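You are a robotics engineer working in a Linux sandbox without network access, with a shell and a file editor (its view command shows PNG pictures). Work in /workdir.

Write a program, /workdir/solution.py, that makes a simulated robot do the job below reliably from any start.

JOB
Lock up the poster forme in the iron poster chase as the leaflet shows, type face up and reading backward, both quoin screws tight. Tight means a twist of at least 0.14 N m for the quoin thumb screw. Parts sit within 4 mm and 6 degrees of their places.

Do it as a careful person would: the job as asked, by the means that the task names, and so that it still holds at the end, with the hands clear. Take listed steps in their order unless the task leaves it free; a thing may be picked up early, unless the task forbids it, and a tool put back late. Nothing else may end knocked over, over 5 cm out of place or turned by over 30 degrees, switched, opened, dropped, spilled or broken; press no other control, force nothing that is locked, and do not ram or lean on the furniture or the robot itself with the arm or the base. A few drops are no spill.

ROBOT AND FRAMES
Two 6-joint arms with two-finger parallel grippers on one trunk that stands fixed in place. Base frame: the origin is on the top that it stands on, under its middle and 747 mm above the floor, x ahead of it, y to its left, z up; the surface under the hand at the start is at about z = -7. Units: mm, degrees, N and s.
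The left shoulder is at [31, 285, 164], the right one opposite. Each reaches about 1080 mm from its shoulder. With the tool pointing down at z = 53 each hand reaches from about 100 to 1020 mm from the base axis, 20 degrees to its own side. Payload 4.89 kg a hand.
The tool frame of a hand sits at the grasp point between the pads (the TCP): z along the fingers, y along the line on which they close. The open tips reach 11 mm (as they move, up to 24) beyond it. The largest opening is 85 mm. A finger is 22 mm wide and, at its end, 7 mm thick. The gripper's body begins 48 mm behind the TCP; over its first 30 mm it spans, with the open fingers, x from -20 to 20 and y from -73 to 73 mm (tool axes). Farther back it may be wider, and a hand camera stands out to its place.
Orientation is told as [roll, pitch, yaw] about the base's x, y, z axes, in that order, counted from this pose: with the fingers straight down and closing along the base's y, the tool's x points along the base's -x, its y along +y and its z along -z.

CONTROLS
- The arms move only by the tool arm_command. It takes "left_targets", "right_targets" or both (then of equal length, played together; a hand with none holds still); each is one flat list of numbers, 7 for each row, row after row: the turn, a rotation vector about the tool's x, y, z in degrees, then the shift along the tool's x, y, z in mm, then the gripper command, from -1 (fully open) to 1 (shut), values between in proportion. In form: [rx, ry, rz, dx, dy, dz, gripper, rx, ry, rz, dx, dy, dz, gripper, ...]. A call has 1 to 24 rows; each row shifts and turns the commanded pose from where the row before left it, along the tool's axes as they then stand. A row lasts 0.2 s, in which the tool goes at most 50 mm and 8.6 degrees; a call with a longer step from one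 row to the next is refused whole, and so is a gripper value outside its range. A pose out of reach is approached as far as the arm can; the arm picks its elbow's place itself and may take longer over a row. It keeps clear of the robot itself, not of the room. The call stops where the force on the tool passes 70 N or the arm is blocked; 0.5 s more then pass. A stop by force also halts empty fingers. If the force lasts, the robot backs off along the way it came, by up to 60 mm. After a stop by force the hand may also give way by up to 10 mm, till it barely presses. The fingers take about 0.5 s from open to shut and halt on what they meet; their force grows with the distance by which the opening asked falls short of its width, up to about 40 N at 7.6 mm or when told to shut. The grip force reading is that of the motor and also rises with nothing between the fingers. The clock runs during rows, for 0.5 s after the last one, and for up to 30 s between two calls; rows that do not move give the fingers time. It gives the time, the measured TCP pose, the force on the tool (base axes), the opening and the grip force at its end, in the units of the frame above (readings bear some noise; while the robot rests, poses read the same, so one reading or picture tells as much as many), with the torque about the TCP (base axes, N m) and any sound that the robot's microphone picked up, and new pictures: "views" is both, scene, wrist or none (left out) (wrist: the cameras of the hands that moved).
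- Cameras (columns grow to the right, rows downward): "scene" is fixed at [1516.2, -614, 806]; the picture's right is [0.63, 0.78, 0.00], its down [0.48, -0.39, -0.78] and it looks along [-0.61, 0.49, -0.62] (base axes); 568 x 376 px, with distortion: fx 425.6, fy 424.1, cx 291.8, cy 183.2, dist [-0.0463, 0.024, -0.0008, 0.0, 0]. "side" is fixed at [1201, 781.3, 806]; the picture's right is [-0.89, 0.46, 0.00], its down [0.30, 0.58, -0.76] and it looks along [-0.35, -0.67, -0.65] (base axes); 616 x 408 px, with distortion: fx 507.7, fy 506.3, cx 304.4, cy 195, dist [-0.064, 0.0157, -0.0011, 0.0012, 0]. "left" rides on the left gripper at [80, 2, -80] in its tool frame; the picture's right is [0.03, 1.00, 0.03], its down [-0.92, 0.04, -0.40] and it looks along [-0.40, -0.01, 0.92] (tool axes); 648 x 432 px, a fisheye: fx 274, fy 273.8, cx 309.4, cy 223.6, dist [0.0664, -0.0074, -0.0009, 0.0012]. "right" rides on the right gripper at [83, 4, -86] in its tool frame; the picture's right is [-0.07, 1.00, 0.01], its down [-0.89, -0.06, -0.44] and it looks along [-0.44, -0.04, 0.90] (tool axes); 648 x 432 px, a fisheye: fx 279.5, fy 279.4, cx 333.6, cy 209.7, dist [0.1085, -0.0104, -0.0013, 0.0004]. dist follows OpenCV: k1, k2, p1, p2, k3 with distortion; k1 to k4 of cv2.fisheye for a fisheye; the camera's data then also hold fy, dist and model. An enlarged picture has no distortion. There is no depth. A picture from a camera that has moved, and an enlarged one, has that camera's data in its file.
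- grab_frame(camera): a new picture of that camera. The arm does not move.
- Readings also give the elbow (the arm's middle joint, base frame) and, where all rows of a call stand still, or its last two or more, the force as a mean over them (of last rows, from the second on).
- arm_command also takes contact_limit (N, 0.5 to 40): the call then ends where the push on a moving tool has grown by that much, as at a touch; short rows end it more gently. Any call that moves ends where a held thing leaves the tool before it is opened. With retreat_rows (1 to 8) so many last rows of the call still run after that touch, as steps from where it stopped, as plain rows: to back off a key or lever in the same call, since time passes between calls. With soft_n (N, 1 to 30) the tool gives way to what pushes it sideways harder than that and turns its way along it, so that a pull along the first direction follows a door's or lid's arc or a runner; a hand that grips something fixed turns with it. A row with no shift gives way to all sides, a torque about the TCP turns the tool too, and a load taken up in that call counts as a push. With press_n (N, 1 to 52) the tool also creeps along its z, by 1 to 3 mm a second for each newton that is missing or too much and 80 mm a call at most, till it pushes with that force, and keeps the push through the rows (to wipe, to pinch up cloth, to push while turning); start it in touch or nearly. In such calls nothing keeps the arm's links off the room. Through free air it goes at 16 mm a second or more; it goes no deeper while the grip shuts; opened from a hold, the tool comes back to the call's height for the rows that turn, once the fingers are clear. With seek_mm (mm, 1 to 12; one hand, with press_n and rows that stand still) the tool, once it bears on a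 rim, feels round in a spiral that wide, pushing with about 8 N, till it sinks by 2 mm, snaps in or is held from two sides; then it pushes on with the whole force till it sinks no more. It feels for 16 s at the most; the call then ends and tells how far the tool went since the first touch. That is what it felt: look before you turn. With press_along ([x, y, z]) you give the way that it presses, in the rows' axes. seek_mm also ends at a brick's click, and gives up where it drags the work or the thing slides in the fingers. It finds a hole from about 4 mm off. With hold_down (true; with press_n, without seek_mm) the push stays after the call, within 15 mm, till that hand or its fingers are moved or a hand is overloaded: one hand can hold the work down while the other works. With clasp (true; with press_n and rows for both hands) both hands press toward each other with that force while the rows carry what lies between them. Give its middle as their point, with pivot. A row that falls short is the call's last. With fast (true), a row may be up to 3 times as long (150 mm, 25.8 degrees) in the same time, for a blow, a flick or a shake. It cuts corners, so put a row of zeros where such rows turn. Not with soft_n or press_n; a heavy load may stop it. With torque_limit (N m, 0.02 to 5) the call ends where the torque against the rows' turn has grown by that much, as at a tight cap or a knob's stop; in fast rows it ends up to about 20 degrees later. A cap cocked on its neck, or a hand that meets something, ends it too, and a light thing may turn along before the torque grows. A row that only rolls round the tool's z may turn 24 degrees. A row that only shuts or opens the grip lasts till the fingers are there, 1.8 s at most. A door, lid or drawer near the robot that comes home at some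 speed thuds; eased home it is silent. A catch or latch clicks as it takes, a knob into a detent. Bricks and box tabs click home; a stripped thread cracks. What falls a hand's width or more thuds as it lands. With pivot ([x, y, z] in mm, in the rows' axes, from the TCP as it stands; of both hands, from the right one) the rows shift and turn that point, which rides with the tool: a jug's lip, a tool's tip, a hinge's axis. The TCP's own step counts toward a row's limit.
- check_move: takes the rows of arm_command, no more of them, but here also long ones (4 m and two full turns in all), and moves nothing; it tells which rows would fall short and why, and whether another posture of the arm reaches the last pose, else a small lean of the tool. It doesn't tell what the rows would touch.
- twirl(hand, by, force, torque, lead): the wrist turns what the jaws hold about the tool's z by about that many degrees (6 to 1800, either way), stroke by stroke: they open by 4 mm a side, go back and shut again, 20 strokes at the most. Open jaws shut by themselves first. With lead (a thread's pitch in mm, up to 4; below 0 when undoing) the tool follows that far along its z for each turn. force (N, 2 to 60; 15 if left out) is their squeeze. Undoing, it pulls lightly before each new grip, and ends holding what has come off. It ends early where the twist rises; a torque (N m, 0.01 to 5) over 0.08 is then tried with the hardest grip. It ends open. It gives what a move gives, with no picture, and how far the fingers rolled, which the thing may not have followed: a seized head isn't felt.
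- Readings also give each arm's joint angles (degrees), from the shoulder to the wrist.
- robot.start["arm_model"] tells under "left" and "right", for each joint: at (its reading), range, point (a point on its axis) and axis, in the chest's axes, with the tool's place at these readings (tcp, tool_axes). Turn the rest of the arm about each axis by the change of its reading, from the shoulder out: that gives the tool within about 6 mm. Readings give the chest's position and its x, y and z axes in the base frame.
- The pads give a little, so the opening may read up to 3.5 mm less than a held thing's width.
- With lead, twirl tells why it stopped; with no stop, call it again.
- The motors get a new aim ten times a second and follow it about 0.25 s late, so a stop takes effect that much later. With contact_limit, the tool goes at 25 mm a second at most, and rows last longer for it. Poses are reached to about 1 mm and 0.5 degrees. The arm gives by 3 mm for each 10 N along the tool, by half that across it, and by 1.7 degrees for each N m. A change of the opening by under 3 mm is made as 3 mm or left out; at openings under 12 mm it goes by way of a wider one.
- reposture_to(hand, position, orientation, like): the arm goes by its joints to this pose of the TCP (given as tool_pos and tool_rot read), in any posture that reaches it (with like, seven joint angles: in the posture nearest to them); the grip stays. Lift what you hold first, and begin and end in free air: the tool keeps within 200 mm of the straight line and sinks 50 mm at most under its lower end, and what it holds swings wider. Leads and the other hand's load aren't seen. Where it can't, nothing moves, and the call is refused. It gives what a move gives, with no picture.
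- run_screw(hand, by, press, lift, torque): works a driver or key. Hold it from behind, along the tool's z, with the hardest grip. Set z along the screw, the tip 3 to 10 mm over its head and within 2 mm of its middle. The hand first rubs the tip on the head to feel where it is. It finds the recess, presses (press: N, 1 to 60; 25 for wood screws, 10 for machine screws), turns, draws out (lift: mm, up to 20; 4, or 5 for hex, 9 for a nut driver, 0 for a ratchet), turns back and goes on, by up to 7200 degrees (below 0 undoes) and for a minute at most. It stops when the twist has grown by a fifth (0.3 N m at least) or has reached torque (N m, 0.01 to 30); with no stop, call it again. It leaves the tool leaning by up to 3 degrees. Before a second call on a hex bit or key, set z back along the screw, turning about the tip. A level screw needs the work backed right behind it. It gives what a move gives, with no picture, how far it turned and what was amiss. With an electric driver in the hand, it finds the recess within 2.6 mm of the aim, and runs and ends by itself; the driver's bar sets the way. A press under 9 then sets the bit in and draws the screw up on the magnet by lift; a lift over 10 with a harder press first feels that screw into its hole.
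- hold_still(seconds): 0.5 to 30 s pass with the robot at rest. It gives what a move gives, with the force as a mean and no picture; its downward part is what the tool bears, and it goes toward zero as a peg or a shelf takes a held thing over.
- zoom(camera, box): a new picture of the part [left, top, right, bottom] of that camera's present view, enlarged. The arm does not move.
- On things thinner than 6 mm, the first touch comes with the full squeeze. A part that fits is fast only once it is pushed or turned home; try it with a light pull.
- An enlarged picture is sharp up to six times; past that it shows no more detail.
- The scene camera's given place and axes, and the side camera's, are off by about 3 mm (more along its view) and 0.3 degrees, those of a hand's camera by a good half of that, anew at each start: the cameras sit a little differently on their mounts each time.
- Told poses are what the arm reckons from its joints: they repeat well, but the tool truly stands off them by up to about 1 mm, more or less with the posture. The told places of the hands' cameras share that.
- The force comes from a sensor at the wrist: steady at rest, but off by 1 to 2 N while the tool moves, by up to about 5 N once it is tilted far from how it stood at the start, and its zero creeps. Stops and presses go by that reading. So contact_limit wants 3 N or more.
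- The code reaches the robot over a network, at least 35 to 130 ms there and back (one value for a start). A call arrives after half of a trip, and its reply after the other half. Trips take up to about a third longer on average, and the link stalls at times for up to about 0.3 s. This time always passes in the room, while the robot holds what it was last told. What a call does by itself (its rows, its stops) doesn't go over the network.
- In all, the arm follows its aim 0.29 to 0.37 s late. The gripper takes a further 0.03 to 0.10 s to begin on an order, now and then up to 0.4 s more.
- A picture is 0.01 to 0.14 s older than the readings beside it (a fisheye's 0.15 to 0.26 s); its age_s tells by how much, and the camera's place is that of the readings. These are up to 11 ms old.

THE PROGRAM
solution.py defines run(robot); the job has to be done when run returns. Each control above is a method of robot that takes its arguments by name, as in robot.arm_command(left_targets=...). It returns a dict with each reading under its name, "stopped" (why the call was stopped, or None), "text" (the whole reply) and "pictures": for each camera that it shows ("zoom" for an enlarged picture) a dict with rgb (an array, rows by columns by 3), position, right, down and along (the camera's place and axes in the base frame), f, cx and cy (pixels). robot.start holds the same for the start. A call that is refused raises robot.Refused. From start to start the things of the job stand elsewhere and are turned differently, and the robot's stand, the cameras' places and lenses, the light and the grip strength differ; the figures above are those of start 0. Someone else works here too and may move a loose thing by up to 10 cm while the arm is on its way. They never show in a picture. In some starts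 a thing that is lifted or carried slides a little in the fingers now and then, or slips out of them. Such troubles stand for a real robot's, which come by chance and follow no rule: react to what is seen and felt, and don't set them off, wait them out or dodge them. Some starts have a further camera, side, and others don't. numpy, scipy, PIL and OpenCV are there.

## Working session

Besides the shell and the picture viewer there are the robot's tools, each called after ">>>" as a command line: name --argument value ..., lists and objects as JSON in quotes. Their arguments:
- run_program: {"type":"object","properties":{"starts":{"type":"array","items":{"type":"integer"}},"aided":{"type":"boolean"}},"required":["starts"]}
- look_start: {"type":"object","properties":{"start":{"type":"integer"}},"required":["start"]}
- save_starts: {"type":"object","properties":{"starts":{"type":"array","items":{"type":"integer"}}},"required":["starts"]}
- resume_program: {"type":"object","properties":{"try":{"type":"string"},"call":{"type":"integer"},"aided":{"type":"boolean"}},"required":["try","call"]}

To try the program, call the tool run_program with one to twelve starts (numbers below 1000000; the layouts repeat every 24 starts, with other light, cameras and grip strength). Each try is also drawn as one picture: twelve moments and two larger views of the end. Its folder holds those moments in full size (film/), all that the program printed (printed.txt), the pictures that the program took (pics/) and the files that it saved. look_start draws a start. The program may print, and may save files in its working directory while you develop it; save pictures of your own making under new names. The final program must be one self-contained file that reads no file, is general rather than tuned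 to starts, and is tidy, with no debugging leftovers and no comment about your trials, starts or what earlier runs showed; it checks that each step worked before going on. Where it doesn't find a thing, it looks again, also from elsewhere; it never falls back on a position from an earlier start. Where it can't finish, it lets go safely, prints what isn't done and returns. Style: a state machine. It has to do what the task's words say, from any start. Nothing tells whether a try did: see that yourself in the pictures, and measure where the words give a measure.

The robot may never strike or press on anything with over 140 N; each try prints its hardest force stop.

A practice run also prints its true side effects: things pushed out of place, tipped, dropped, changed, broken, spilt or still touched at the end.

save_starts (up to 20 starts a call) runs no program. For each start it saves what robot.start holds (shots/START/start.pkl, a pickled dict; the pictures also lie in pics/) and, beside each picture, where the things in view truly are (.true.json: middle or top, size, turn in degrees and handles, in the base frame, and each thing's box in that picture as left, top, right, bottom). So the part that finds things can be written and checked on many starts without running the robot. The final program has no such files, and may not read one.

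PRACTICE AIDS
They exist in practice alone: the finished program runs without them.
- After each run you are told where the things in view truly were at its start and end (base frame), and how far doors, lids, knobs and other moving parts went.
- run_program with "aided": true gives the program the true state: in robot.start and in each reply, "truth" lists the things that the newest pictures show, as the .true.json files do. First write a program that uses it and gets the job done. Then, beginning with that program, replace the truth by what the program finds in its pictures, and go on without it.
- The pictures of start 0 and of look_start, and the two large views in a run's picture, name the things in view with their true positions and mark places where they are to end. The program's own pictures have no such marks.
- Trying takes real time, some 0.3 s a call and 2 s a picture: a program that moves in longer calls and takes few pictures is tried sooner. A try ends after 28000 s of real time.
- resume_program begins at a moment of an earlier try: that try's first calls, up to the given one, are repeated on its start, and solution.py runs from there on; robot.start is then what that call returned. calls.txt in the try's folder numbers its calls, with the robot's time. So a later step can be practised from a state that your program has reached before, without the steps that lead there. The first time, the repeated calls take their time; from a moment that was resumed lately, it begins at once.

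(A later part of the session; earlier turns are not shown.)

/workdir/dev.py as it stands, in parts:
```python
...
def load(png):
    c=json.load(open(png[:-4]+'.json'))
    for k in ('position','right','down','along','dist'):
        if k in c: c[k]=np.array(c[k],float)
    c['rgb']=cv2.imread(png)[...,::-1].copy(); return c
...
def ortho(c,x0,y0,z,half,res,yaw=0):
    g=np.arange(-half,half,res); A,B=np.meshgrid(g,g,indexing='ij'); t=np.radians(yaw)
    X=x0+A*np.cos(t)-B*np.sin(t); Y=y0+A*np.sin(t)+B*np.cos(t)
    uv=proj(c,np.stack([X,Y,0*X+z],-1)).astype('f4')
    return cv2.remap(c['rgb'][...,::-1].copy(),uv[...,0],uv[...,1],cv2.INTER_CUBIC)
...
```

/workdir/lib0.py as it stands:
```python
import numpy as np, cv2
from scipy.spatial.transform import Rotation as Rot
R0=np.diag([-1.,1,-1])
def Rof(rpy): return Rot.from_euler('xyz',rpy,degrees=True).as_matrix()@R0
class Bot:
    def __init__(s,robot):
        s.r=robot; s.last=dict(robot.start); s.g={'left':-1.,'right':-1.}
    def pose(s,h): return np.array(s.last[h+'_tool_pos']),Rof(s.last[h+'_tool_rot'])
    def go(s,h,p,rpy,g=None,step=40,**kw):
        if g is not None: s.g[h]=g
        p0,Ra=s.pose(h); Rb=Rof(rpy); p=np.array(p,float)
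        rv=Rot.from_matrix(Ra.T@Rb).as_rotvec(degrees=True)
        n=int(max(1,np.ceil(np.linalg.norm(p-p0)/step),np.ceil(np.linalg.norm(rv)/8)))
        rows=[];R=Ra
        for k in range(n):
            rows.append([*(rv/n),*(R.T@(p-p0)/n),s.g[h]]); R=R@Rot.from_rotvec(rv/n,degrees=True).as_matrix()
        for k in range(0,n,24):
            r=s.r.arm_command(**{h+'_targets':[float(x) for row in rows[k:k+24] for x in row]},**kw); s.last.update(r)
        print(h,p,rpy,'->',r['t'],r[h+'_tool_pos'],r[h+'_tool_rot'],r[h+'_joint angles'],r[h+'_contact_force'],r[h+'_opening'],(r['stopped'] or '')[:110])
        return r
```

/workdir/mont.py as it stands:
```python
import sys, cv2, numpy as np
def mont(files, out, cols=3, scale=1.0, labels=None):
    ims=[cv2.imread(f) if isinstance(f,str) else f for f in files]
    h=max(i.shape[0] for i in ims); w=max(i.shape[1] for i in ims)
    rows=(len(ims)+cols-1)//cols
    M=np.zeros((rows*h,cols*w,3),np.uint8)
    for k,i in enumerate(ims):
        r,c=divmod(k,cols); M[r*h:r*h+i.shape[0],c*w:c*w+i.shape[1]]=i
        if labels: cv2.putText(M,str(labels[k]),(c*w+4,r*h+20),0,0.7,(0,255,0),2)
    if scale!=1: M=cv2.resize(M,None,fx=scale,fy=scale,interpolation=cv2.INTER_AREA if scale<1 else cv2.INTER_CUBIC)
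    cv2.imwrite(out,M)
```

View /workdir/v/a.png

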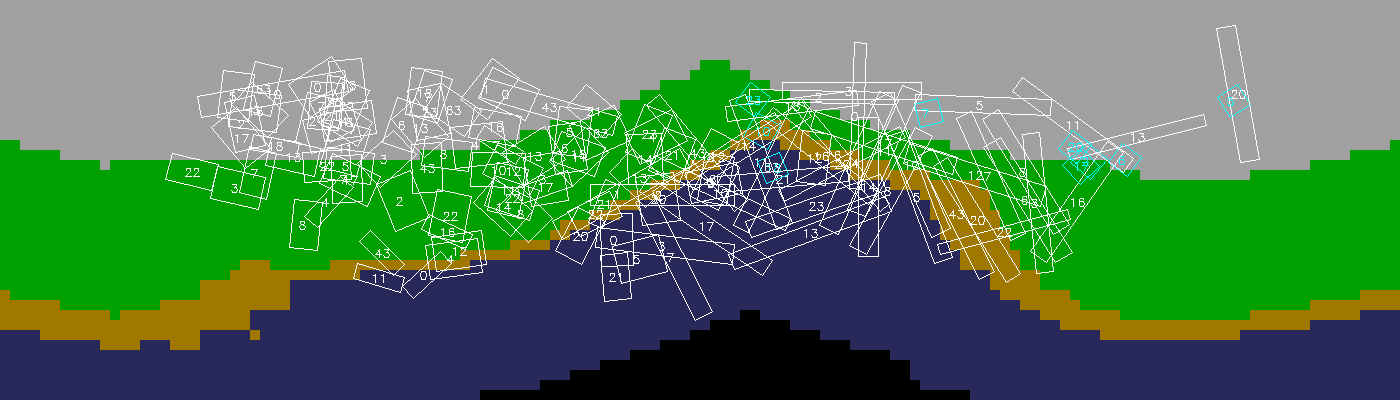

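```bash
cd /workdir; python3 - <<'E'
from dev import *
a=cv2.imread('runs/010_start5/pics/000_side.png',0);b=cv2.imread('runs/010_start5/pics/031_side.png',0)
o=np.dstack([a,b,b])[20:290,260:600]
f=sorted(glob.glob('runs/010_start5/film/*.png'))
a=cv2.imread(f[0],0);b=cv2.imread(f[-1],0); print(a.shape)
o2=np.dstack([a,b,b])[20:290,40:380]
mont([o,o2],'v/a.png',2,2.2)
E
```

```text
(400, 640)
```

View /workdir/v/a.png

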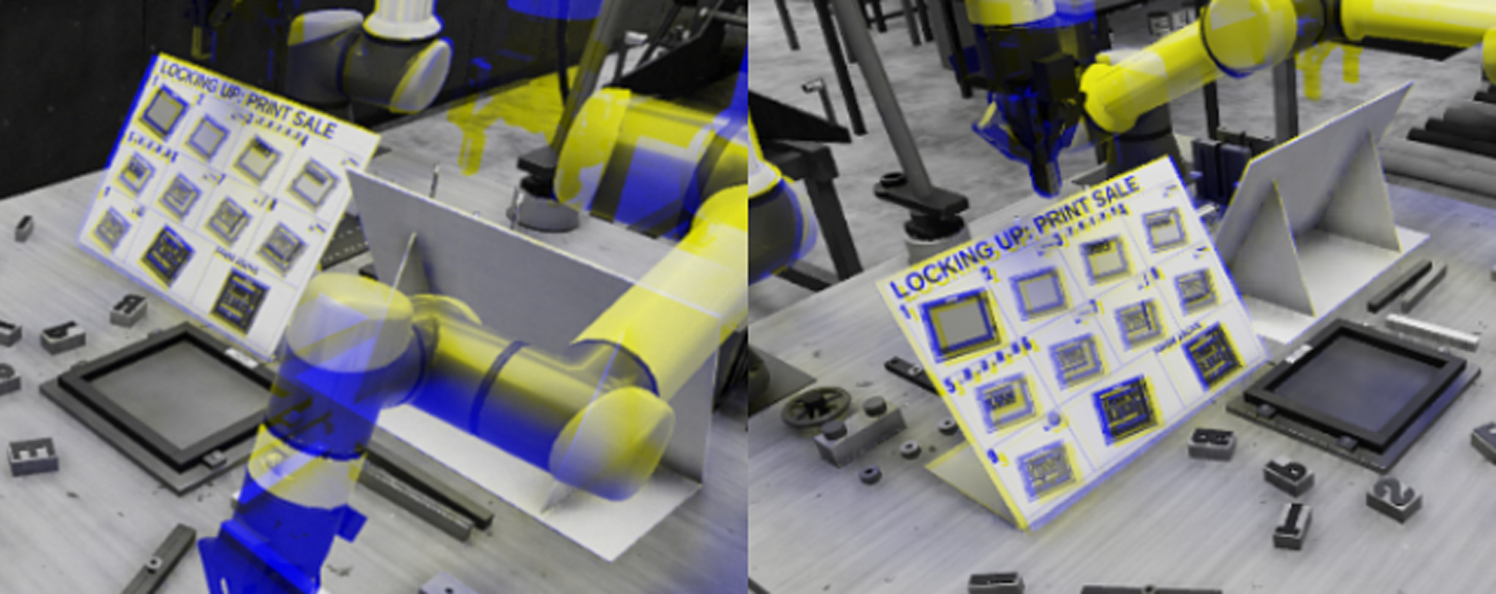

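```bash
cd /workdir; cat >> dev.py <<'E'
LAY={i:i for i in range(24)}; LAY[15]=63; LAY[19]=43
def truth(start):
    T={}
    for f in sorted(glob.glob(f'/workdir/shots/{LAY[start%24]}/pics/*.true.json')):
        for t in json.load(open(f))['things']: T[(t['name'],tuple(t['centre']))]=t
    return list(T.values())
E
python3 - <<'E'
from dev import *
from scipy.optimize import linprog
np.set_printoptions(precision=3)
names=sorted({t['name'] for t in truth(0)})
M=np.array([[x for n in names for x in [t for t in truth(i) if t['name']==n][0]['size']] for i in range(24)])
U,S,V=np.linalg.svd(M); v=V[0]*50/V[0][3*names.index('poster letter a')+1]
for k,n in enumerate(names): print(n,v[3*k:3*k+3])
print(M@v/(v@v))
E
python3 - <<'E'
from dev import *
c=load('runs/005_start5/pics/011_zoom.png'); a=ortho(c,804,-375,16,75,1/6,30)
c=load('runs/005_start5/pics/012_zoom.png'); b=ortho(c,804,-375,21,25,1/18,30)
mont([a[:,250:650],b],'v/a.png',2,0.8)
E
```

```text
beech furniture stick [141.141  16.989  16.02 ]
brass rule [141.141  12.059  23.397]
poster letter a [38.992 50.    23.397]
poster letter e [33.471 50.    23.397]
poster letter i [16.441 50.    23.397]
poster letter l [32.082 50.    23.397]
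poster letter n [33.095 50.    23.397]
poster letter p [30.017 50.    23.397]
poster letter r [31.072 50.    23.397]
poster letter s [35.54  50.    23.397]
poster letter t [29.007 50.    23.397]
quoin thumb screw [25.041 25.041 27.023]
red side stick [167.285  16.062  16.02 ]
steel quoin [140.131  19.986  24.071]
[1.035 1.046 1.026 0.985 1.053 0.961 0.968 0.946 0.961 0.922 1.063 0.972 1.026 0.998 0.993 0.979 0.956 1.058 0.937 0.979 0.972 0.922 0.946 1.015]
```

View /workdir/v/a.png

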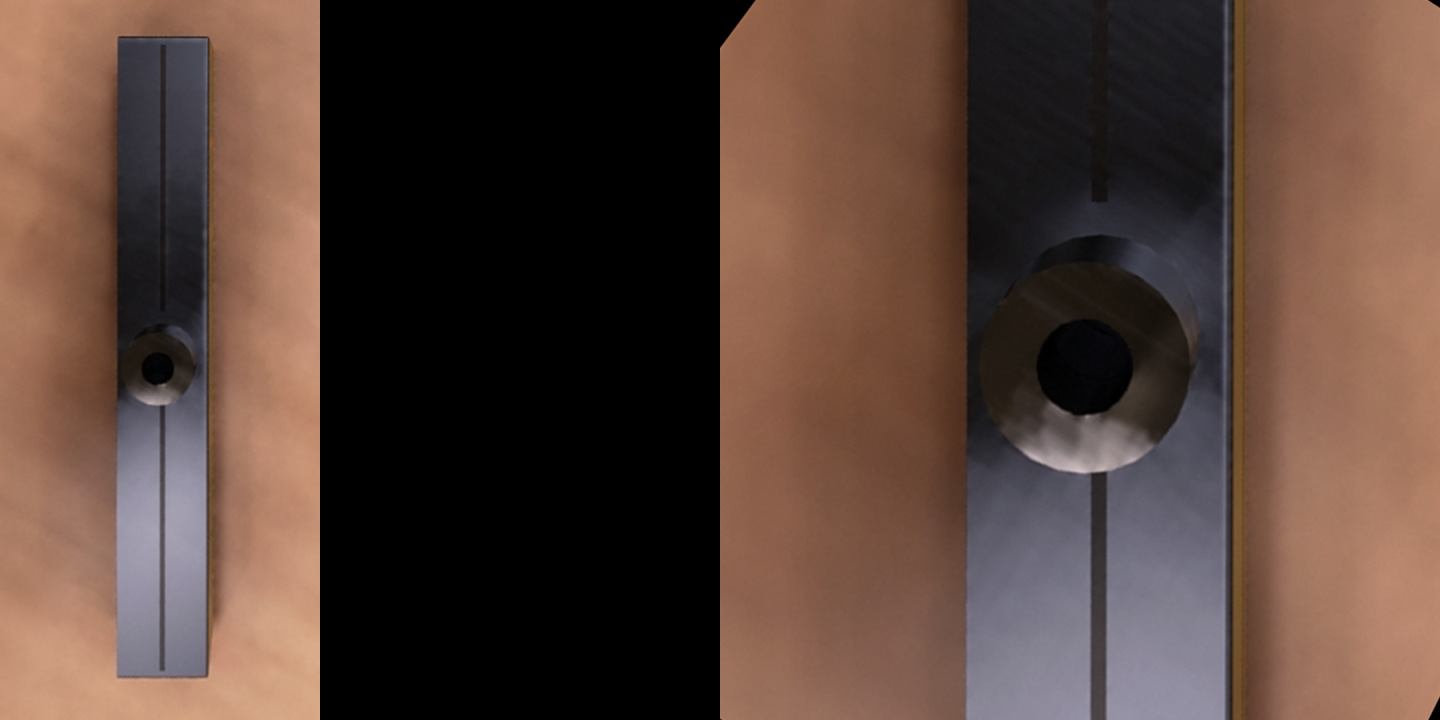

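```bash
cd /workdir; cat lib0.py > solution.py; cat >> solution.py <<'E'
import json
def proj(c,P):
    d=np.array(P,float)-c['position']; x,y,z=d@c['right'],d@c['down'],d@c['along']
    r=np.hypot(x,y); th=np.arctan2(r,z); k=c['dist']; td=th*(1+k[0]*th**2+k[1]*th**4+k[2]*th**6+k[3]*th**8)
    return c['cx']+c['f']*td*x/r, c['cy']+c['fy']*td*y/r
def run(robot):
    import io,contextlib
    with contextlib.redirect_stdout(io.StringIO()): run2(robot)
def run2(robot):
    b=Bot(robot); M={}; log=[]
    for h in ('left','right'):
        p,R=b.pose(h); c=robot.start['pictures'][h]; M[h]=dict(c,position=R.T@(c['position']-p),**{k:R.T@c[k] for k in('right','down','along')})
    def zoom(h,P,w):
        p,R=b.pose(h); c=dict(M[h],position=R@M[h]['position']+p,**{k:R@M[h][k] for k in('right','down','along')})
        u,v=proj(c,P); u=np.clip(u,w*.5,648-w*.5); v=np.clip(v,w/2,432-w/2)
        robot.zoom(camera=h,box=[int(u-w*.5),int(v-w/2),int(u+w*.5),int(v+w/2)])
    for h,sg in (('right',-1),('left',1)):
        p0=b.pose(h)[0]; b.go(h,[p0[0],p0[1],340],[0,0,0]); b.go(h,[780,p0[1],320],[0,0,0]); b.go(h,[780,p0[1],100],[0,0,0])
        ys=[-135,-45,45,135]
        for t in robot.start['truth']:
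            x,y,z=t['centre']
            if y*sg<0 or np.hypot(x-60,y-420*sg)>890 or x<(655 if sg<0 else 720): continue
            for a in ys:
                b.go(h,[x,y,z+50],[0,0,a]); zoom(h,[x,y,z],260 if t['size'][0]>100 else 130); log.append(t)
            ys=ys[::-1]
        b.go(h,[780,p0[1],100],[0,0,0]); b.go(h,[780,p0[1],320],[0,0,0]); b.go(h,[560,sg*300,340],[0,0,0])
    json.dump(log,open('log.json','w'))
E
python3 -c "
from dev import *
for i in (63,17,9):print([(t['name'][-6:],t['centre'][:2]) for t in truth(i)])"
```

```text
[('tter p', [874.0, -364.0]), ('tter r', [666.0, -331.0]), ('tter i', [703.0, -466.0]), ('tter n', [704.0, -248.0]), ('tter t', [884.0, -442.0]), ('tter s', [641.0, -250.0]), ('tter a', [928.0, -105.0]), ('tter l', [905.0, -252.0]), ('tter e', [829.0, -259.0]), (' stick', [962.0, 66.0]), (' stick', [708.0, 138.0]), ('s rule', [855.0, 427.0]), (' stick', [610.0, 166.0]), (' quoin', [834.0, 249.0]), (' quoin', [784.0, -566.0]), (' screw', [615.0, 332.0])]
[('tter p', [933.0, -464.0]), ('tter r', [975.0, -355.0]), ('tter i', [982.0, -160.0]), ('tter n', [857.0, -360.0]), ('tter t', [782.0, -603.0]), ('tter s', [674.0, -423.0]), ('tter a', [740.0, -314.0]), ('tter l', [664.0, -331.0]), ('tter e', [785.0, -458.0]), (' stick', [938.0, 179.0]), (' stick', [1021.0, 1.0]), ('s rule', [709.0, 126.0]), (' stick', [649.0, 134.0]), (' quoin', [827.0, 111.0]), (' quoin', [743.0, -517.0]), (' screw', [961.0, 376.0])]
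[('tter p', [340.0, -228.0]), ('tter r', [204.0, -398.0]), ('tter i', [304.0, -334.0]), ('tter n', [509.0, -456.0]), ('tter t', [246.0, -296.0]), ('tter s', [227.0, -196.0]), ('tter a', [385.0, -305.0]), ('tter l', [388.0, -433.0]), ('tter e', [390.0, -159.0]), (' stick', [971.0, -325.0]), (' stick', [655.0, -469.0]), ('s rule', [819.0, -319.0]), (' stick', [845.0, -126.0]), (' quoin', [881.0, -411.0]), (' quoin', [108.0, -284.0]), (' screw', [769.0, -172.0])]
```

>>> run_program --starts '[63,1]' --aided true

```text
start 63: the program ran to its end; ended at 149 s after 92 calls; force stops 0; side effects: none; picture: runs/011_start63/film.png
truly, at the start (base frame, mm): poster letter p middle [874.0, -364.0, 9.0], turned 130.0 degrees; poster letter r middle [666.0, -331.0, 9.0], turned -155.0 degrees; poster letter i middle [703.0, -466.0, 9.0], turned 160.0 degrees; poster letter n middle [704.0, -248.0, 9.0], turned -164.0 degrees; poster letter t middle [884.0, -442.0, 9.0], turned 75.0 degrees; poster letter s middle [641.0, -250.0, 9.0], turned 95.0 degrees; poster letter a middle [928.0, -105.0, 9.0], turned -156.0 degrees; poster letter l middle [905.0, -252.0, 9.0], turned 146.0 degrees; poster letter e middle [829.0, -259.0, 9.0], turned -79.0 degrees; beech furniture stick middle [962.0, 66.0, 6.0], turned 154.0 degrees; beech furniture stick middle [708.0, 138.0, 6.0], turned 70.0 degrees; brass rule middle [855.0, 427.0, 9.0], turned -138.0 degrees; red side stick middle [610.0, 166.0, 6.0], turned 97.0 degrees; steel quoin middle [834.0, 249.0, 10.0], turned -150.0 degrees; steel quoin middle [784.0, -566.0, 10.0], turned 154.0 degrees; quoin thumb screw middle [615.0, 332.0, 11.0], turned 68.0 degrees
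truly, at the end (base frame, mm): poster letter p middle [874.0, -364.0, 9.0], turned 130.0 degrees; poster letter r middle [666.0, -331.0, 9.0], turned -155.0 degrees; poster letter i middle [703.0, -466.0, 9.0], turned 160.0 degrees; poster letter n middle [704.0, -248.0, 9.0], turned -164.0 degrees; poster letter t middle [884.0, -442.0, 9.0], turned 75.0 degrees; poster letter s middle [641.0, -250.0, 9.0], turned 95.0 degrees; poster letter a middle [928.0, -105.0, 9.0], turned -156.0 degrees; poster letter l middle [905.0, -252.0, 9.0], turned 146.0 degrees; poster letter e middle [829.0, -259.0, 9.0], turned -79.0 degrees; beech furniture stick middle [962.0, 66.0, 6.0], turned 154.0 degrees; beech furniture stick middle [708.0, 138.0, 6.0], turned 70.0 degrees; brass rule middle [855.0, 427.0, 9.0], turned -138.0 degrees; red side stick middle [610.0, 166.0, 6.0], turned 97.0 degrees; steel quoin middle [834.0, 249.0, 10.0], turned -150.0 degrees; steel quoin middle [784.0, -566.0, 10.0], turned 154.0 degrees; quoin thumb screw middle [615.0, 332.0, 11.0], turned 68.0 degrees

start 1: the program ran to its end; ended at 145 s after 92 calls; force stops 0; side effects: none; picture: runs/011_start1/film.png
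truly, at the start (base frame, mm): poster letter p middle [766.0, -447.0, 5.0], turned -128.0 degrees; poster letter r middle [671.0, -424.0, 5.0], turned 149.0 degrees; poster letter i middle [584.0, -414.0, 5.0], turned 16.0 degrees; poster letter n middle [925.0, -373.0, 5.0], turned -164.0 degrees; poster letter t middle [871.0, -471.0, 5.0], turned -175.0 degrees; poster letter s middle [608.0, -338.0, 5.0], turned -81.0 degrees; poster letter a middle [767.0, -316.0, 5.0], turned 176.0 degrees; poster letter l middle [884.0, -215.0, 5.0], turned -127.0 degrees; poster letter e middle [837.0, -326.0, 5.0], turned -10.0 degrees; beech furniture stick middle [715.0, 73.0, 1.0], turned -94.0 degrees; beech furniture stick middle [765.0, 91.0, 1.0], turned -82.0 degrees; brass rule middle [711.0, -590.0, 5.0], turned -30.0 degrees; red side stick middle [662.0, 193.0, 1.0], turned 102.0 degrees; steel quoin middle [989.0, -84.0, 5.0], turned 120.0 degrees; steel quoin middle [654.0, 369.0, 5.0], turned 164.0 degrees; quoin thumb screw middle [868.0, -128.0, 7.0], turned -48.0 degrees
truly, at the end (base frame, mm): poster letter p middle [766.0, -447.0, 5.0], turned -128.0 degrees; poster letter r middle [671.0, -424.0, 5.0], turned 149.0 degrees; poster letter i middle [584.0, -414.0, 5.0], turned 16.0 degrees; poster letter n middle [925.0, -373.0, 5.0], turned -164.0 degrees; poster letter t middle [871.0, -471.0, 5.0], turned -175.0 degrees; poster letter s middle [608.0, -338.0, 5.0], turned -81.0 degrees; poster letter a middle [767.0, -316.0, 5.0], turned 176.0 degrees; poster letter l middle [884.0, -215.0, 5.0], turned -127.0 degrees; poster letter e middle [837.0, -326.0, 5.0], turned -10.0 degrees; beech furniture stick middle [715.0, 73.0, 1.0], turned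 -94.0 degrees; beech furniture stick middle [765.0, 91.0, 1.0], turned -82.0 degrees; brass rule middle [711.0, -590.0, 5.0], turned -30.0 degrees; red side stick middle [662.0, 193.0, 1.0], turned 102.0 degrees; steel quoin middle [989.0, -84.0, 5.0], turned 120.0 degrees; steel quoin middle [654.0, 369.0, 5.0], turned 164.0 degrees; quoin thumb screw middle [868.0, -128.0, 7.0], turned -48.0 degrees
```

```bash
cd /workdir; python3 - <<'E'
from dev import *
r='runs/011_start63'
L=json.load(open(r+'/log.json')); F=sorted(glob.glob(r+'/pics/*zoom.png'))
ims=[];lab=[]
for t,f in zip(L,F):
    if t['name'] in('poster letter i','poster letter n','brass rule','steel quoin') and len(ims)<12 or t['name']=='brass rule':
        c=load(f); u,v=proj(c,t['centre']); d=c['position']-t['centre']; az=(np.degrees(np.arctan2(d[1],d[0]))-t['yaw']+180)%360-180
        ims.append(cv2.getRectSubPix(c['rgb'][...,::-1].copy(),(560,420),(u,v))); lab.append('%s %d'%(t['name'][-5:],az))
mont(ims,'v/a.png',4,0.75,lab)
E
```

```text
(no output)
```

View /workdir/v/a.png

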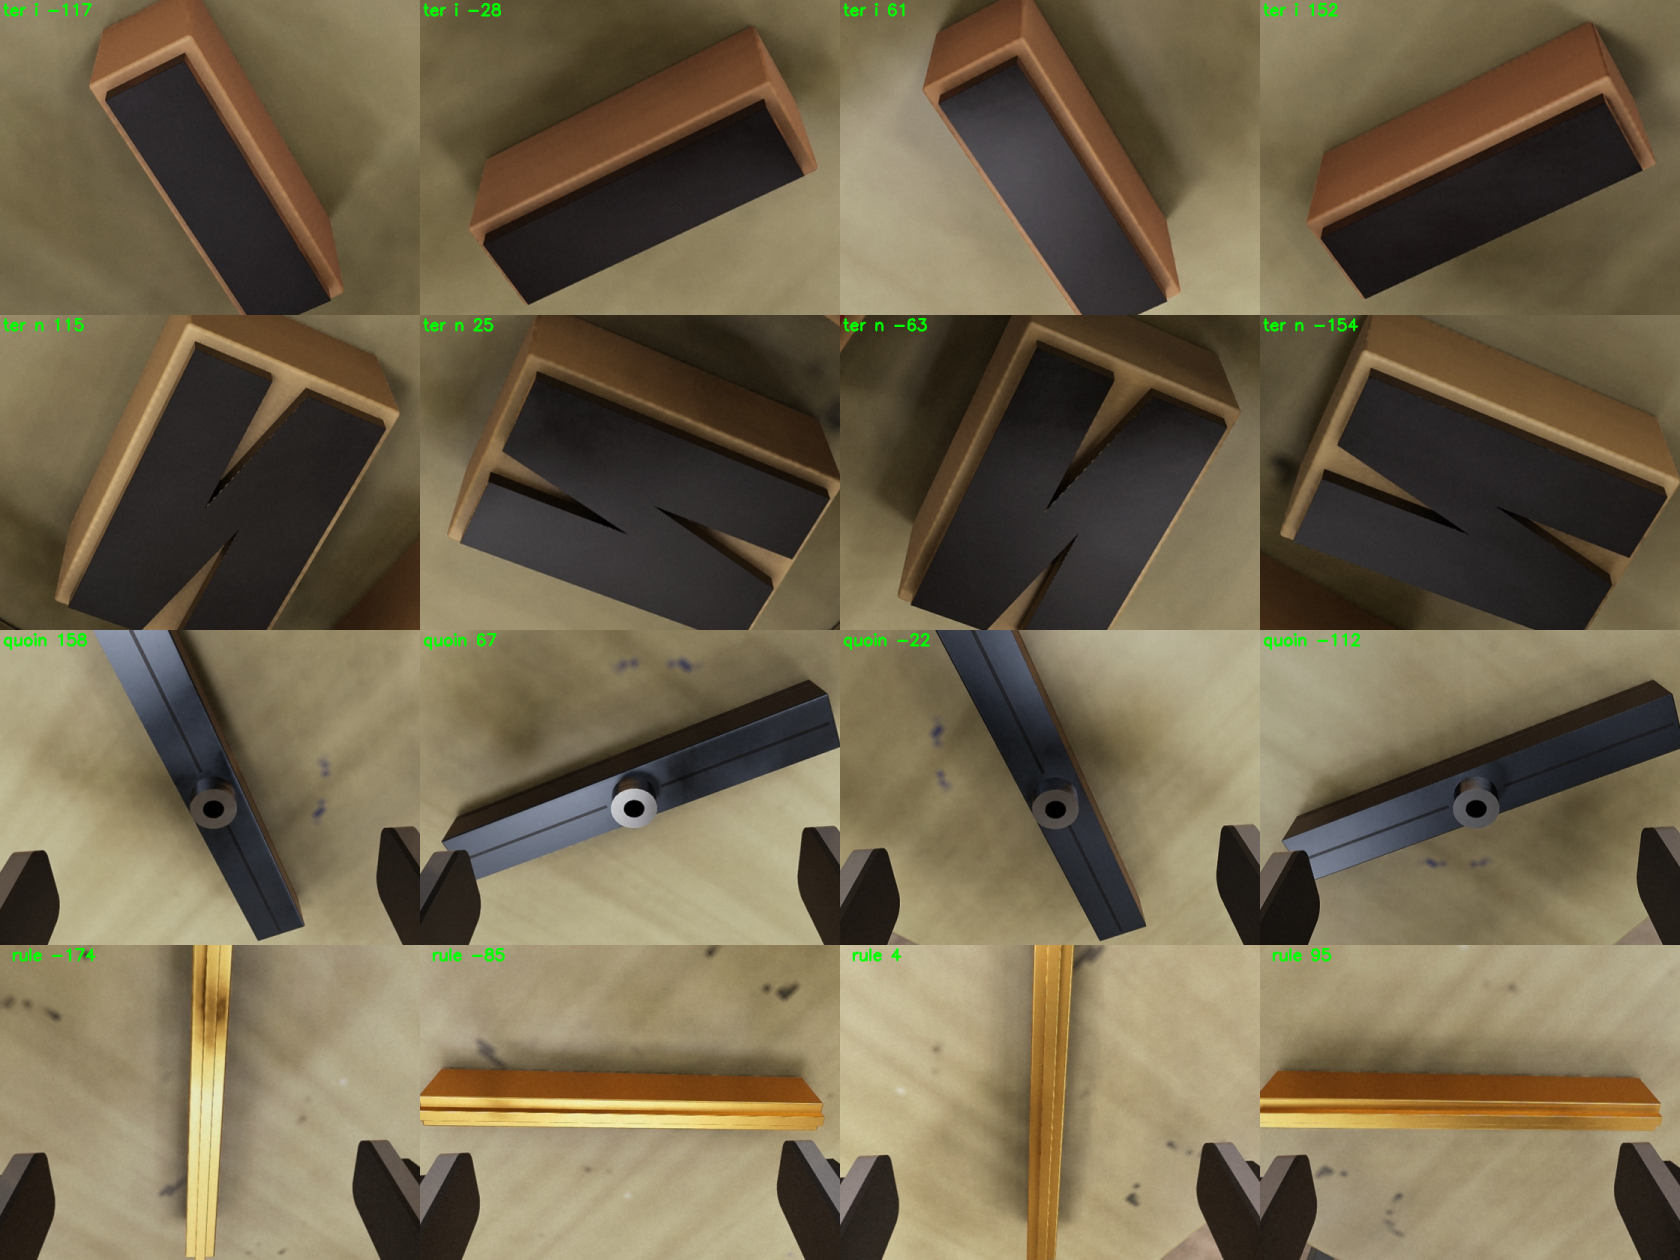

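```bash
mkdir -p /workdir/src; cd /workdir; cat > src/10_geometry.py <<'E'
import itertools
from dataclasses import dataclass, field

import cv2
import numpy as np
from scipy.spatial.transform import Rotation

# ----------------------------------------------------------------------------
# Frames and boxes. A pose is a 4 x 4 matrix; units are mm and degrees.
# ----------------------------------------------------------------------------
X, Y, Z = np.eye(3)
inverse = np.linalg.inv


def norm(vectors):
    return np.linalg.norm(vectors, axis=-1)


def unit(vectors):
    return vectors / (norm(vectors)[..., None] + 1e-12)


def wrap(angle, period=360.0):
    return (angle + period / 2) % period - period / 2


def shift(vector):
    pose = np.eye(4)
    pose[:3, 3] = vector
    return pose


def turn(vector):
    pose = np.eye(4)
    pose[:3, :3] = cv2.Rodrigues(np.radians(np.asarray(vector, float)))[0]
    return pose


def flat(x, y, z, yaw=0.0):
    return shift([x, y, z]) @ turn(Z * yaw)


def carry(pose, points):
    return np.asarray(points, float) @ pose[:3, :3].T + pose[:3, 3]


def heading(vector):
    return np.degrees(np.arctan2(vector[..., 1], vector[..., 0]))


def toward(yaw):
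    return turn(Z * yaw)[:3, 0]


def turn_between(first, second):
    """The rotation vector from one pose to another, in the first one's axes."""
    return Rotation.from_matrix(first[:3, :3].T @ second[:3, :3]).as_rotvec(degrees=True)


def lattice(*axes):
    return np.stack(np.meshgrid(*axes, indexing="ij"), -1)


@dataclass
class Box:
    pose: np.ndarray
    half: np.ndarray

    @staticmethod
    def between(low, high):
        low, high = np.array(low, float), np.array(high, float)
        return Box(shift((low + high) / 2), np.abs(high - low) / 2)

    @staticmethod
    def standing(length, width, bottom, top):
        return Box.between([-length / 2, -width / 2, bottom], [length / 2, width / 2, top])

    def at(self, pose):
        return Box(pose @ self.pose, self.half)

    def grown(self, margin):
        return Box(self.pose, self.half + margin)

    def distance(self, points):
        """Signed distance of points from the box."""
        over = np.abs((points - self.pose[:3, 3]) @ self.pose[:3, :3]) - self.half
        return norm(np.maximum(over, 0)) + np.minimum(over.max(-1), 0)

    def hides(self, eye, points):
        """Which points are out of sight of the eye behind the box."""
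        local = inverse(self.pose)
        start = carry(local, points)
        ray = carry(local, eye) - start + 1e-9
        one, other = (-self.half + 0.05 - start) / ray, (self.half - 0.05 - start) / ray
        enter, leave = np.minimum(one, other).max(-1), np.maximum(one, other).min(-1)
        return (enter < leave) & (leave > 0) & (enter < 1)

    def points(self, spacing):
        axes = [np.linspace(-h, h, int(np.ceil(2 * h / spacing)) + 1) for h in self.half]
        return carry(self.pose, lattice(*axes).reshape(-1, 3))

    def edges(self):
        corners = self.points(np.inf if self.half.min() <= 0 else 2 * self.half.max())
        return [(corners[i], corners[i | bit]) for bit in (1, 2, 4) for i in range(8) if not i & bit]

E
sed -i 's/corners = self.points(np.inf if self.half.min() <= 0 else 2 \* self.half.max())/corners = self.points(3 * self.half.max())/' src/10_geometry.py
cat > src/30_views.py <<'E'

# ----------------------------------------------------------------------------
# Pictures, and fitting the edges of a shape to them
# ----------------------------------------------------------------------------
class View:
    """A picture with its camera; `screens` are boxes that stand in the way."""

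    def __init__(self, picture, correction=np.eye(4), screens=()):
        self.picture = picture
        self.rgb = picture["rgb"].astype(np.float32)
        self.size = np.array(self.rgb.shape[1::-1])
        self.told = np.eye(4)
        self.told[:3] = np.column_stack([picture[key] for key in ("right", "down", "along", "position")])
        self.pose = self.told @ correction
        self.screens = list(screens)

    @property
    def eye(self):
        return self.pose[:3, 3]

    def project(self, points):
        lens = self.picture
        x, y, z = np.moveaxis((points - self.eye) @ self.pose[:3, :3], -1, 0)
        if lens.get("model") == "fisheye":
            radius = np.hypot(x, y) + 1e-9
            angle = np.arctan2(radius, z)
            stretch = angle * np.polyval([*lens["dist"][3::-1], 1], angle ** 2) / radius
            x, y = x * stretch, y * stretch
        else:
            x, y = x / np.maximum(z, 1e-3), y / np.maximum(z, 1e-3)
            if "dist" in lens:
                k1, k2, p1, p2 = lens["dist"][:4]
                square = np.minimum(x * x + y * y, 2)
                stretch = 1 + k1 * square + k2 * square ** 2
                x, y = (x * stretch + 2 * p1 * x * y + p2 * (square + 2 * x * x),
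                        y * stretch + 2 * p2 * x * y + p1 * (square + 2 * y * y))
        return np.stack([lens["cx"] + lens["f"] * x, lens["cy"] + lens.get("fy", lens["f"]) * y], -1)

    def frames(self, points, border=3):
        pixels = self.project(points)
        return ((pixels > border) & (pixels < self.size - 1 - border)).all(-1)

    def sees(self, points, screens=()):
        seen = self.frames(points)
        for box in (*self.screens, *screens):
            seen &= ~box.hides(self.eye, points)
        return seen

    def colours(self, pixels):
        grid = np.clip(pixels, -1e4, 1e4).astype(np.float32).reshape(len(pixels), -1, 2)
        found = cv2.remap(self.rgb, grid, None, cv2.INTER_LINEAR, borderMode=cv2.BORDER_REPLICATE)
        return found.reshape(*pixels.shape[:-1], 3)


def edge_profiles(view, pixels, normals, reach):
    """How much of a sharp edge there is at each half pixel along each normal, from 0 to 1."""
    steps = np.arange(-2 * reach - 2, 2 * reach + 3) / 2
    lines = pixels[:, None] + normals[:, None] * steps[:, None]
    along = normals[:, None, ::-1] * [1, -1]
    colour = np.log(sum(view.colours(lines + k * along) for k in (-1, 0, 1)) / 3 + 40)
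    change = colour[:, 4:] - colour[:, :-4]
    strength = norm(change - 0.8 * cv2.blur(change, (21, 1)))
    peak = cv2.dilate(strength, np.ones((1, 5), np.uint8)) + 1e-6
    return (strength / peak) ** 2 * peak ** 2 / (peak ** 2 + 0.08 ** 2) * (strength < 1.3 * norm(change))


def align(views, trace, tangents, spans, spreads=()):
    """Find the numbers for which the points `trace(numbers)` lie on the edges of the views.

    The first numbers are searched within their `spans`; further ones are only
    refined, held back by their `spreads`. Returns them and each point's support.
    """
    scales = np.array([*spans, *spreads], float)
    numbers = np.zeros(len(scales))

    def pixels_at(values):
        return [view.project(points) for view, points in zip(views, trace(values))]

    pixels = pixels_at(numbers)
    normals = [unit(view.project(points + 0.1 * along) - here)[:, ::-1] * [1, -1]
               for view, points, along, here in zip(views, trace(numbers), tangents, pixels)]
    slopes = np.column_stack([
        ((np.vstack(pixels_at(step)) - np.vstack(pixels)) * np.vstack(normals)).sum(1) / step.sum()
        for step in np.diag(scales / 100)])
    travel = np.abs(slopes[:, :len(spans)]) * spans
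    reach = int(min(travel.sum(1).max(), 90)) + 8
    profiles = np.vstack([edge_profiles(view, here, normal, reach)
                          for view, here, normal in zip(views, pixels, normals) if len(here)])
    offsets = np.arange(-2 * reach, 2 * reach + 1) / 2

    def read(table, moved):
        columns = np.clip(np.rint(2 * (moved + reach)), 0, 4 * reach).astype(np.int32)
        return table.ravel()[columns + np.arange(len(table), dtype=np.int32) * table.shape[1]]

    coarse = 2.0
    if len(spans):
        counts = np.clip(np.ceil(travel.max(0) / 1.5), 1, 10).astype(int)
        coarse = max(1.0, 0.5 * (travel.max(0) / counts).max())
        trials = lattice(*[np.linspace(-s, s, 2 * n + 1) for s, n in zip(spans, counts)])
        trials = trials.reshape(-1, len(spans)).astype(np.float32)
        widened = cv2.dilate(profiles, np.ones((1, 2 * int(1.5 * coarse) + 1), np.uint8))
        widened = cv2.GaussianBlur(widened, (0, 1), coarse)
        some = slice(None, None, max(1, len(profiles) // 150))
        moved = trials @ slopes[some, :len(spans)].T.astype(np.float32)
        numbers[:len(spans)] = trials[read(widened[some], moved).sum(1).argmax()]
    for blur in np.geomspace(coarse, 0.7, 14):
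        pull = profiles * np.exp(-0.5 * ((offsets - (slopes @ numbers)[:, None]) / blur) ** 2)
        mass = pull.sum(1) + 1e-9
        weighted = slopes.T * (mass / (mass + 1))
        numbers = np.linalg.solve(weighted @ slopes + np.diag(1 / scales ** 2), weighted @ (pull @ offsets / mass))
    return numbers, read(cv2.dilate(profiles, np.ones((1, 3), np.uint8)), slopes @ numbers)

E
cat > build.py <<'E'
import glob,sys
def source(extra=None,upto='99'):
    s=''.join(open(f).read() for f in sorted(glob.glob('/workdir/src/*.py')) if f.split('/')[-1][:2]<=upto)
    return s+('\n'+open(extra).read() if extra else '')
if __name__=='__main__': open('/workdir/solution.py','w').write(source(*sys.argv[1:]))
E
cat > model_fit.py <<'E'
from dev import *
import build; exec(build.source(upto='30'))
np.set_printoptions(precision=2)
SC=dict(zip(range(24),[1.035,1.046,1.026,0.985,1.053,0.961,0.968,0.946,0.961,0.922,1.063,0.972,1.026,0.998,0.993,0.979,0.956,1.058,0.937,0.979,0.972,0.922,0.946,1.015]))
def ring(r,z,n=24):
    a=np.linspace(0,2*np.pi,n+1); P=np.c_[r*np.cos(a),r*np.sin(a),0*a+z]; return list(zip(P[:-1],P[1:]))
def fitdims(views,T,make,dims,s,free,cam=np.zeros(3),camfree=2.):
    dims=np.array(dims,float); cam=cam.copy(); free=list(free)
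    E,B=make(dims); cnt=[max(1,int(norm(b-a)/1.5)) for a,b in E]
    def pts(d):
        E,B=make(d); return np.vstack([a+(b-a)*((np.arange(n)+.5)/n)[:,None] for (a,b),n in zip(E,cnt)]),np.vstack([np.tile(unit(b-a),(n,1)) for (a,b),n in zip(E,cnt)]),B
    S=np.diag([s,s,s,1]); Ts=[]
    P,Tn,B=pts(dims)
    def vis(v,T):
        m=v.frames(carry(T@S,P))
        for b in B: m&=~b.hides(carry(inverse(T@S),v.eye),P)
        return m
    A=[];b=[];yw=[]
    for v in views:
        m=vis(v,T); n,sup=align([v],lambda q:[carry(shift([q[0],q[1],0])@T@turn(Z*q[2])@S,P[m])],[Tn[m]@T[:3,:3].T],[4,4,1]); A.append(np.c_[np.eye(2),-v.pose[:2,:2]]); b.append(n[:2]); yw.append(n[2])
    q=np.linalg.lstsq(np.vstack(A),np.hstack(b),rcond=None)[0]
    Ts=[shift([*x,0])@T@turn(Z*y) for x,y in zip(b,yw)]
    for it in range(3):
        P,Tn,B=pts(dims); M=[vis(v,t) for v,t in zip(views,Ts)]; K=len(views)
        def unpack(q):
            d=dims.copy(); d[free]+=q[3*K+1:]
            return [shift([*q[3*k:3*k+2],q[3*K]])@Ts[k]@turn(Z*q[3*k+2]) for k in range(K)],d
        def trace(q):
            t,d=unpack(q); p=pts(d)[0]; return [carry(x@S,p[m]) for x,m in zip(t,M)]
        q,sup=align(views,trace,[Tn[m]@t[:3,:3].T for m,t in zip(M,Ts)],[],[1]*(3*K+1+len(free)))
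        Ts,dims=unpack(q)
    return Ts,dims,sup.mean()
def groups(r):
    L=json.load(open(r+'/log.json')); F=sorted(glob.glob(r+'/pics/*zoom.png'))
    for k in range(0,len(L),4): yield L[k],[View(load(f)) for f in F[k:k+4]]
W=dict(t=29,n=33,i=16.5,r=31,p=30,e=33.5,l=32,a=39,s=35.5)
if __name__=='__main__':
  G={}
  for r,s in (('runs/011_start63',SC[15]),('runs/011_start1',SC[1])):
    for t,V in groups(r):
        n=t['name']; T=flat(*t['centre'][:2],t['foot_top_z'][0],t['yaw'])
        def boxes(*B): return [e for b in B for e in b.edges()],B
        if 'letter' in n:
            Ts,d,sup=fitdims(V,T,lambda d:boxes(Box.standing(d[0],d[1],0,d[2])),[W[n[-1]],50,20.4],s,[0,2]); G.setdefault(n[-1],[]).append((V,Ts,s))
        elif 'quoin' ==n[-5:]:
            def mk(d):
                E,B=boxes(Box.standing(d[0],d[1],0,d[2])); return E+ring(d[3],d[5])+ring(d[4],d[5],12),B
            Ts,d,sup=fitdims(V,T,mk,[140,20,16,7.5,3.4,24],s,[1,2,3,4,5])
        elif 'rule' in n: Ts,d,sup=fitdims(V,T,lambda d:boxes(Box.standing(d[0],d[1],0,d[2]),Box.standing(d[0],d[3],d[2],d[4])),[141,12,20,4,23.4],s,[1,2,3,4])
        elif 'stick' in n: Ts,d,sup=fitdims(V,T,lambda d:boxes(Box.standing(d[0],d[1],0,d[2])),[141,17,16],s,[1,2])
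        else: Ts,d,sup=fitdims(V,T,lambda d:(ring(d[0],27)+ring(d[0],d[1]),[Box.standing(17,17,d[1],27).at(turn(Z*a)) for a in (0,30,60)]),[12.3,13],s,[0,1])
        print(n,d,round(sup,2),Ts[0][2,3]-T[2,3],np.mean([x[:2,3] for x in Ts],0)-T[:2,3])
  pickle.dump({k:[([v.picture for v in V],Ts,s) for V,Ts,s in g] for k,g in G.items()},open('glyph.pkl','wb'))
E
python3 model_fit.py
```

```text
poster letter p [29.62 50.   20.77] 0.65 -0.776843854941978 [0.38 0.28]
poster letter r [31.13 50.   21.06] 0.58 0.3977753733485194 [-0.1   0.53]
poster letter i [16.34 50.   21.77] 0.63 0.7783898648317558 [ 0.42 -0.2 ]
poster letter n [33.53 50.   20.6 ] 0.64 0.5633053863947171 [-0.01  0.26]
poster letter t [28.59 50.   21.12] 0.51 -0.2644064548060192 [0.94 0.16]
poster letter l [32.01 50.   20.84] 0.57 0.04372628746048868 [0.56 0.12]
poster letter e [33.85 50.   21.03] 0.6 -1.8784479888387238 [ 0.37 -0.08]
steel quoin [140.    20.5   16.41   7.32   4.63  22.02] 0.84 0.13336461247667808 [ 0.38 -0.02]
brass rule [141.    11.39  19.9    3.55  22.67] 0.85 -0.5095356594924154 [0.65 0.85]
steel quoin [140.    19.91  15.66   7.63   3.36  23.99] 0.93 -2.4422172103344035 [ 0.03 -0.33]
poster letter p [29.91 50.   19.86] 0.74 2.0410492251816077 [-0.44 -0.03]
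poster letter r [30.92 50.   20.57] 0.7 1.2266024665442243 [-0.57  0.01]
poster letter n [32.74 50.   19.86] 0.73 1.3421280533564248 [-0.19  0.9 ]
poster letter t [28.84 50.   19.88] 0.72 2.0843582029589296 [0.32 0.51]
poster letter a [38.82 50.   19.89] 0.78 2.1585137374705443 [-0.53  0.52]
poster letter l [31.85 50.   20.19] 0.69 1.477805775424513 [-0.56 -0.15]
poster letter e [33.6  50.   19.98] 0.7 1.6281943253899955 [-0.51 -0.52]
brass rule [141.    11.86  20.85   3.84  23.53] 0.83 -1.1951770897527254 [-0.57  0.2 ]
quoin thumb screw [12.51 13.82] 0.79 -0.19375399755047518 [-0.31  0.4 ]
beech furniture stick [141.    16.88  15.48] 0.84 -2.5925536824485835 [-0.55  0.25]
```

```bash
cd /workdir; python3 - <<'E'
s=open('solution.py').read()
s=s[:s.index("    for h,sg in (('right',-1)")].replace("with contextlib.redirect_stdout(io.StringIO()): run2(robot)","with contextlib.redirect_stdout(io.StringIO()): out=run2(robot)\n    print('\\n'.join(out))")+'''
    out=[]
    h='left'; p0=b.pose(h)[0]; b.go(h,[p0[0],p0[1],340],[0,0,0]); b.go(h,[780,p0[1],320],[0,0,0]); b.go(h,[780,p0[1],100],[0,0,0])
    for a in (-135,-45,45,135):
        b.go(h,[795,385,75],[0,0,a]); zoom(h,[795,385,10],240); log.append(dict(name='block'))
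    b.go(h,[780,p0[1],100],[0,0,0]); b.go(h,[780,p0[1],320],[0,0,0]); b.go(h,[560,300,340],[0,0,0])
    h='right'; p0=b.pose(h)[0]; b.go(h,[p0[0],p0[1],340],[0,0,0]); b.go(h,[780,p0[1],320],[0,0,0]); b.go(h,[780,p0[1],100],[0,0,0])
    t=[t for t in robot.start['truth'] if t['name']=='poster letter s'][0]; x,y,z=t['centre']
    for a in (-135,-45,45,135):
        b.go(h,[x-5,y,z+50],[0,0,a]); zoom(h,[x,y,z],130); log.append(t)
    for a in (135,45,-45,-135):
        b.go(h,[782,25,170],[0,0,a]); zoom(h,[782,25,20],330); log.append(dict(name='chase'))
    for yaw,d in ((-90.6,np.array([1,-.01,0])),(-0.6,np.array([0.01,1,0]))):
        b.go(h,[782,25,70],[0,0,yaw],g=1)
        for z in (46,36):
            c=np.array([782,25,z])
            for sg in (1,-1):
                b.go(h,c,[0,0,yaw]); b.go(h,c+sg*68*d,[0,0,yaw]); r=b.go(h,c+sg*86*d,[0,0,yaw],step=0.8,contact_limit=3)
                out.append(str((yaw,z,sg,r['right_tool_pos'],r['right_tool_rot'],r['right_contact_force'],r['right_opening'])))
    b.go(h,[782,25,70],[0,0,0])
    for k in range(6):
        r=robot.arm_command(right_targets=[0,0,0,0,0,0,1]); out.append('still '+str((r['right_tool_pos'],r['right_tool_rot'])))
    for k in range(10):
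        sg=1 if k<5 else -1
        r=robot.arm_command(right_targets=[0,0,-0.1*sg,-0.3*sg,0.3*sg,-.3*sg,1]); out.append('step '+str((r['right_tool_pos'],r['right_tool_rot'])))
    for g in (.8,.6,.5,.4,0,-.4,-.8,-.4,0,.4,.6):
        r=robot.arm_command(right_targets=[0,0,0,0,0,0,g]); out.append('g '+str((g,r['right_opening'],r['right_finger_force'],r['t'])))
    json.dump(log,open('log.json','w')); return out
'''
open('solution.py','w').write(s)
E
```

```text
(no output)
```

>>> run_program --starts '[5]' --aided true

```text
start 5: the program ran to its end; ended at 138 s after 87 calls; force stops 0; side effects: none; picture: runs/012_start5/film.png
truly, at the start (base frame, mm): poster letter p middle [810.0, -160.0, 10.0], turned -97.0 degrees; poster letter r middle [704.0, -161.0, 10.0], turned 113.0 degrees; poster letter i middle [666.0, -444.0, 10.0], turned -52.0 degrees; poster letter n middle [961.0, -356.0, 10.0], turned 173.0 degrees; poster letter t middle [860.0, -223.0, 10.0], turned -159.0 degrees; poster letter s middle [927.0, -132.0, 10.0], turned -97.0 degrees; poster letter a middle [1054.0, -65.0, 10.0], turned 14.0 degrees; poster letter l middle [891.0, -469.0, 10.0], turned 83.0 degrees; poster letter e middle [977.0, 10.0, 10.0], turned -116.0 degrees; beech furniture stick middle [900.0, 278.0, 6.0], turned 88.0 degrees; beech furniture stick middle [798.0, 190.0, 6.0], turned 3.0 degrees; brass rule middle [729.0, 295.0, 10.0], turned 93.0 degrees; red side stick middle [694.0, 284.0, 6.0], turned 89.0 degrees; steel quoin middle [992.0, 215.0, 10.0], turned -160.0 degrees; steel quoin middle [804.0, -375.0, 10.0], turned 30.0 degrees; quoin thumb screw middle [896.0, 529.0, 11.0], turned -56.0 degrees
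truly, at the end (base frame, mm): poster letter p middle [810.0, -160.0, 10.0], turned -97.0 degrees; poster letter r middle [704.0, -161.0, 10.0], turned 113.0 degrees; poster letter i middle [666.0, -444.0, 10.0], turned -52.0 degrees; poster letter n middle [961.0, -356.0, 10.0], turned 173.0 degrees; poster letter t middle [860.0, -223.0, 10.0], turned -159.0 degrees; poster letter s middle [927.0, -132.0, 10.0], turned -97.0 degrees; poster letter a middle [1054.0, -65.0, 10.0], turned 14.0 degrees; poster letter l middle [891.0, -469.0, 10.0], turned 83.0 degrees; poster letter e middle [977.0, 10.0, 10.0], turned -116.0 degrees; beech furniture stick middle [900.0, 278.0, 6.0], turned 88.0 degrees; beech furniture stick middle [798.0, 190.0, 6.0], turned 3.0 degrees; brass rule middle [729.0, 295.0, 10.0], turned 93.0 degrees; red side stick middle [694.0, 284.0, 6.0], turned 89.0 degrees; steel quoin middle [992.0, 215.0, 10.0], turned -160.0 degrees; steel quoin middle [804.0, -375.0, 10.0], turned 30.0 degrees; quoin thumb screw middle [896.0, 529.0, 11.0], turned -56.0 degrees
(-90.6, 46, 1, [853.1, 26.0, 74.8], [1.2, 0.6, -90.7], [-0.4, 0.3, -0.6], 0.0)
(-90.6, 46, -1, [706.8, 26.2, 46.0], [0.1, 0.0, -90.3], [0.9, -0.4, -0.5], 0.0)
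(-90.6, 36, 1, [852.7, 25.0, 46.9], [0.7, 0.6, -90.8], [-0.5, -0.2, -0.3], 0.0)
(-90.6, 36, -1, [713.2, 25.5, 33.8], [-0.1, 0.0, -90.3], [0.8, -0.7, -0.3], 0.0)
(-0.6, 46, 1, [783.2, 106.7, 45.8], [-0.2, -0.2, -0.5], [0.0, -1.9, -0.4], 0.0)
(-0.6, 46, -1, [781.1, -53.7, 46.5], [0.3, 0.1, -0.5], [-0.2, 1.0, 0.1], 0.0)
(-0.6, 36, 1, [783.4, 100.0, 36.1], [0.0, -0.3, -0.8], [0.2, -1.7, 0.6], 0.0)
(-0.6, 36, -1, [781.2, -47.1, 35.7], [0.0, -0.3, -0.7], [-0.4, 1.2, -0.2], 0.0)
still ([781.8, 25.0, 70.0], [-0.2, 0.2, 0.4])
still ([781.8, 25.0, 70.0], [-0.2, 0.2, 0.4])
still ([781.8, 25.0, 70.0], [-0.2, 0.2, 0.4])
still ([781.8, 25.0, 70.0], [-0.2, 0.2, 0.4])
still ([781.8, 25.0, 70.0], [-0.2, 0.2, 0.4])
still ([781.8, 25.0, 70.0], [-0.2, 0.2, 0.4])
step ([782.6, 25.5, 70.1], [-0.2, 0.2, 0.4])
step ([782.6, 25.5, 70.1], [-0.2, 0.2, 0.4])
step ([782.6, 25.3, 71.1], [-0.2, 0.2, 0.4])
step ([783.5, 26.1, 71.0], [-0.2, 0.2, 0.4])
step ([783.5, 26.1, 71.1], [-0.2, 0.2, 0.8])
step ([783.5, 26.0, 71.1], [-0.2, 0.2, 0.9])
step ([783.5, 26.0, 71.1], [-0.2, 0.2, 0.4])
step ([782.9, 25.5, 71.1], [-0.2, 0.2, 0.4])
step ([782.6, 25.3, 70.2], [-0.2, 0.2, 0.4])
step ([782.0, 25.1, 70.0], [-0.2, 0.2, 0.4])
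g (0.8, 8.2, 0.0, 126.0)
g (0.6, 16.7, 0.1, 127.3)
g (0.5, 20.7, 0.2, 128.5)
g (0.4, 25.8, 0.1, 129.7)
g (0, 42.8, 0.0, 131.0)
g (-0.4, 59.8, 0.0, 132.2)
g (-0.8, 76.8, 0.1, 133.4)
g (-0.4, 59.8, 0.0, 134.7)
g (0, 42.8, 0.1, 135.9)
g (0.4, 25.8, 0.0, 137.1)
g (0.6, 16.7, 0.2, 138.3)
```

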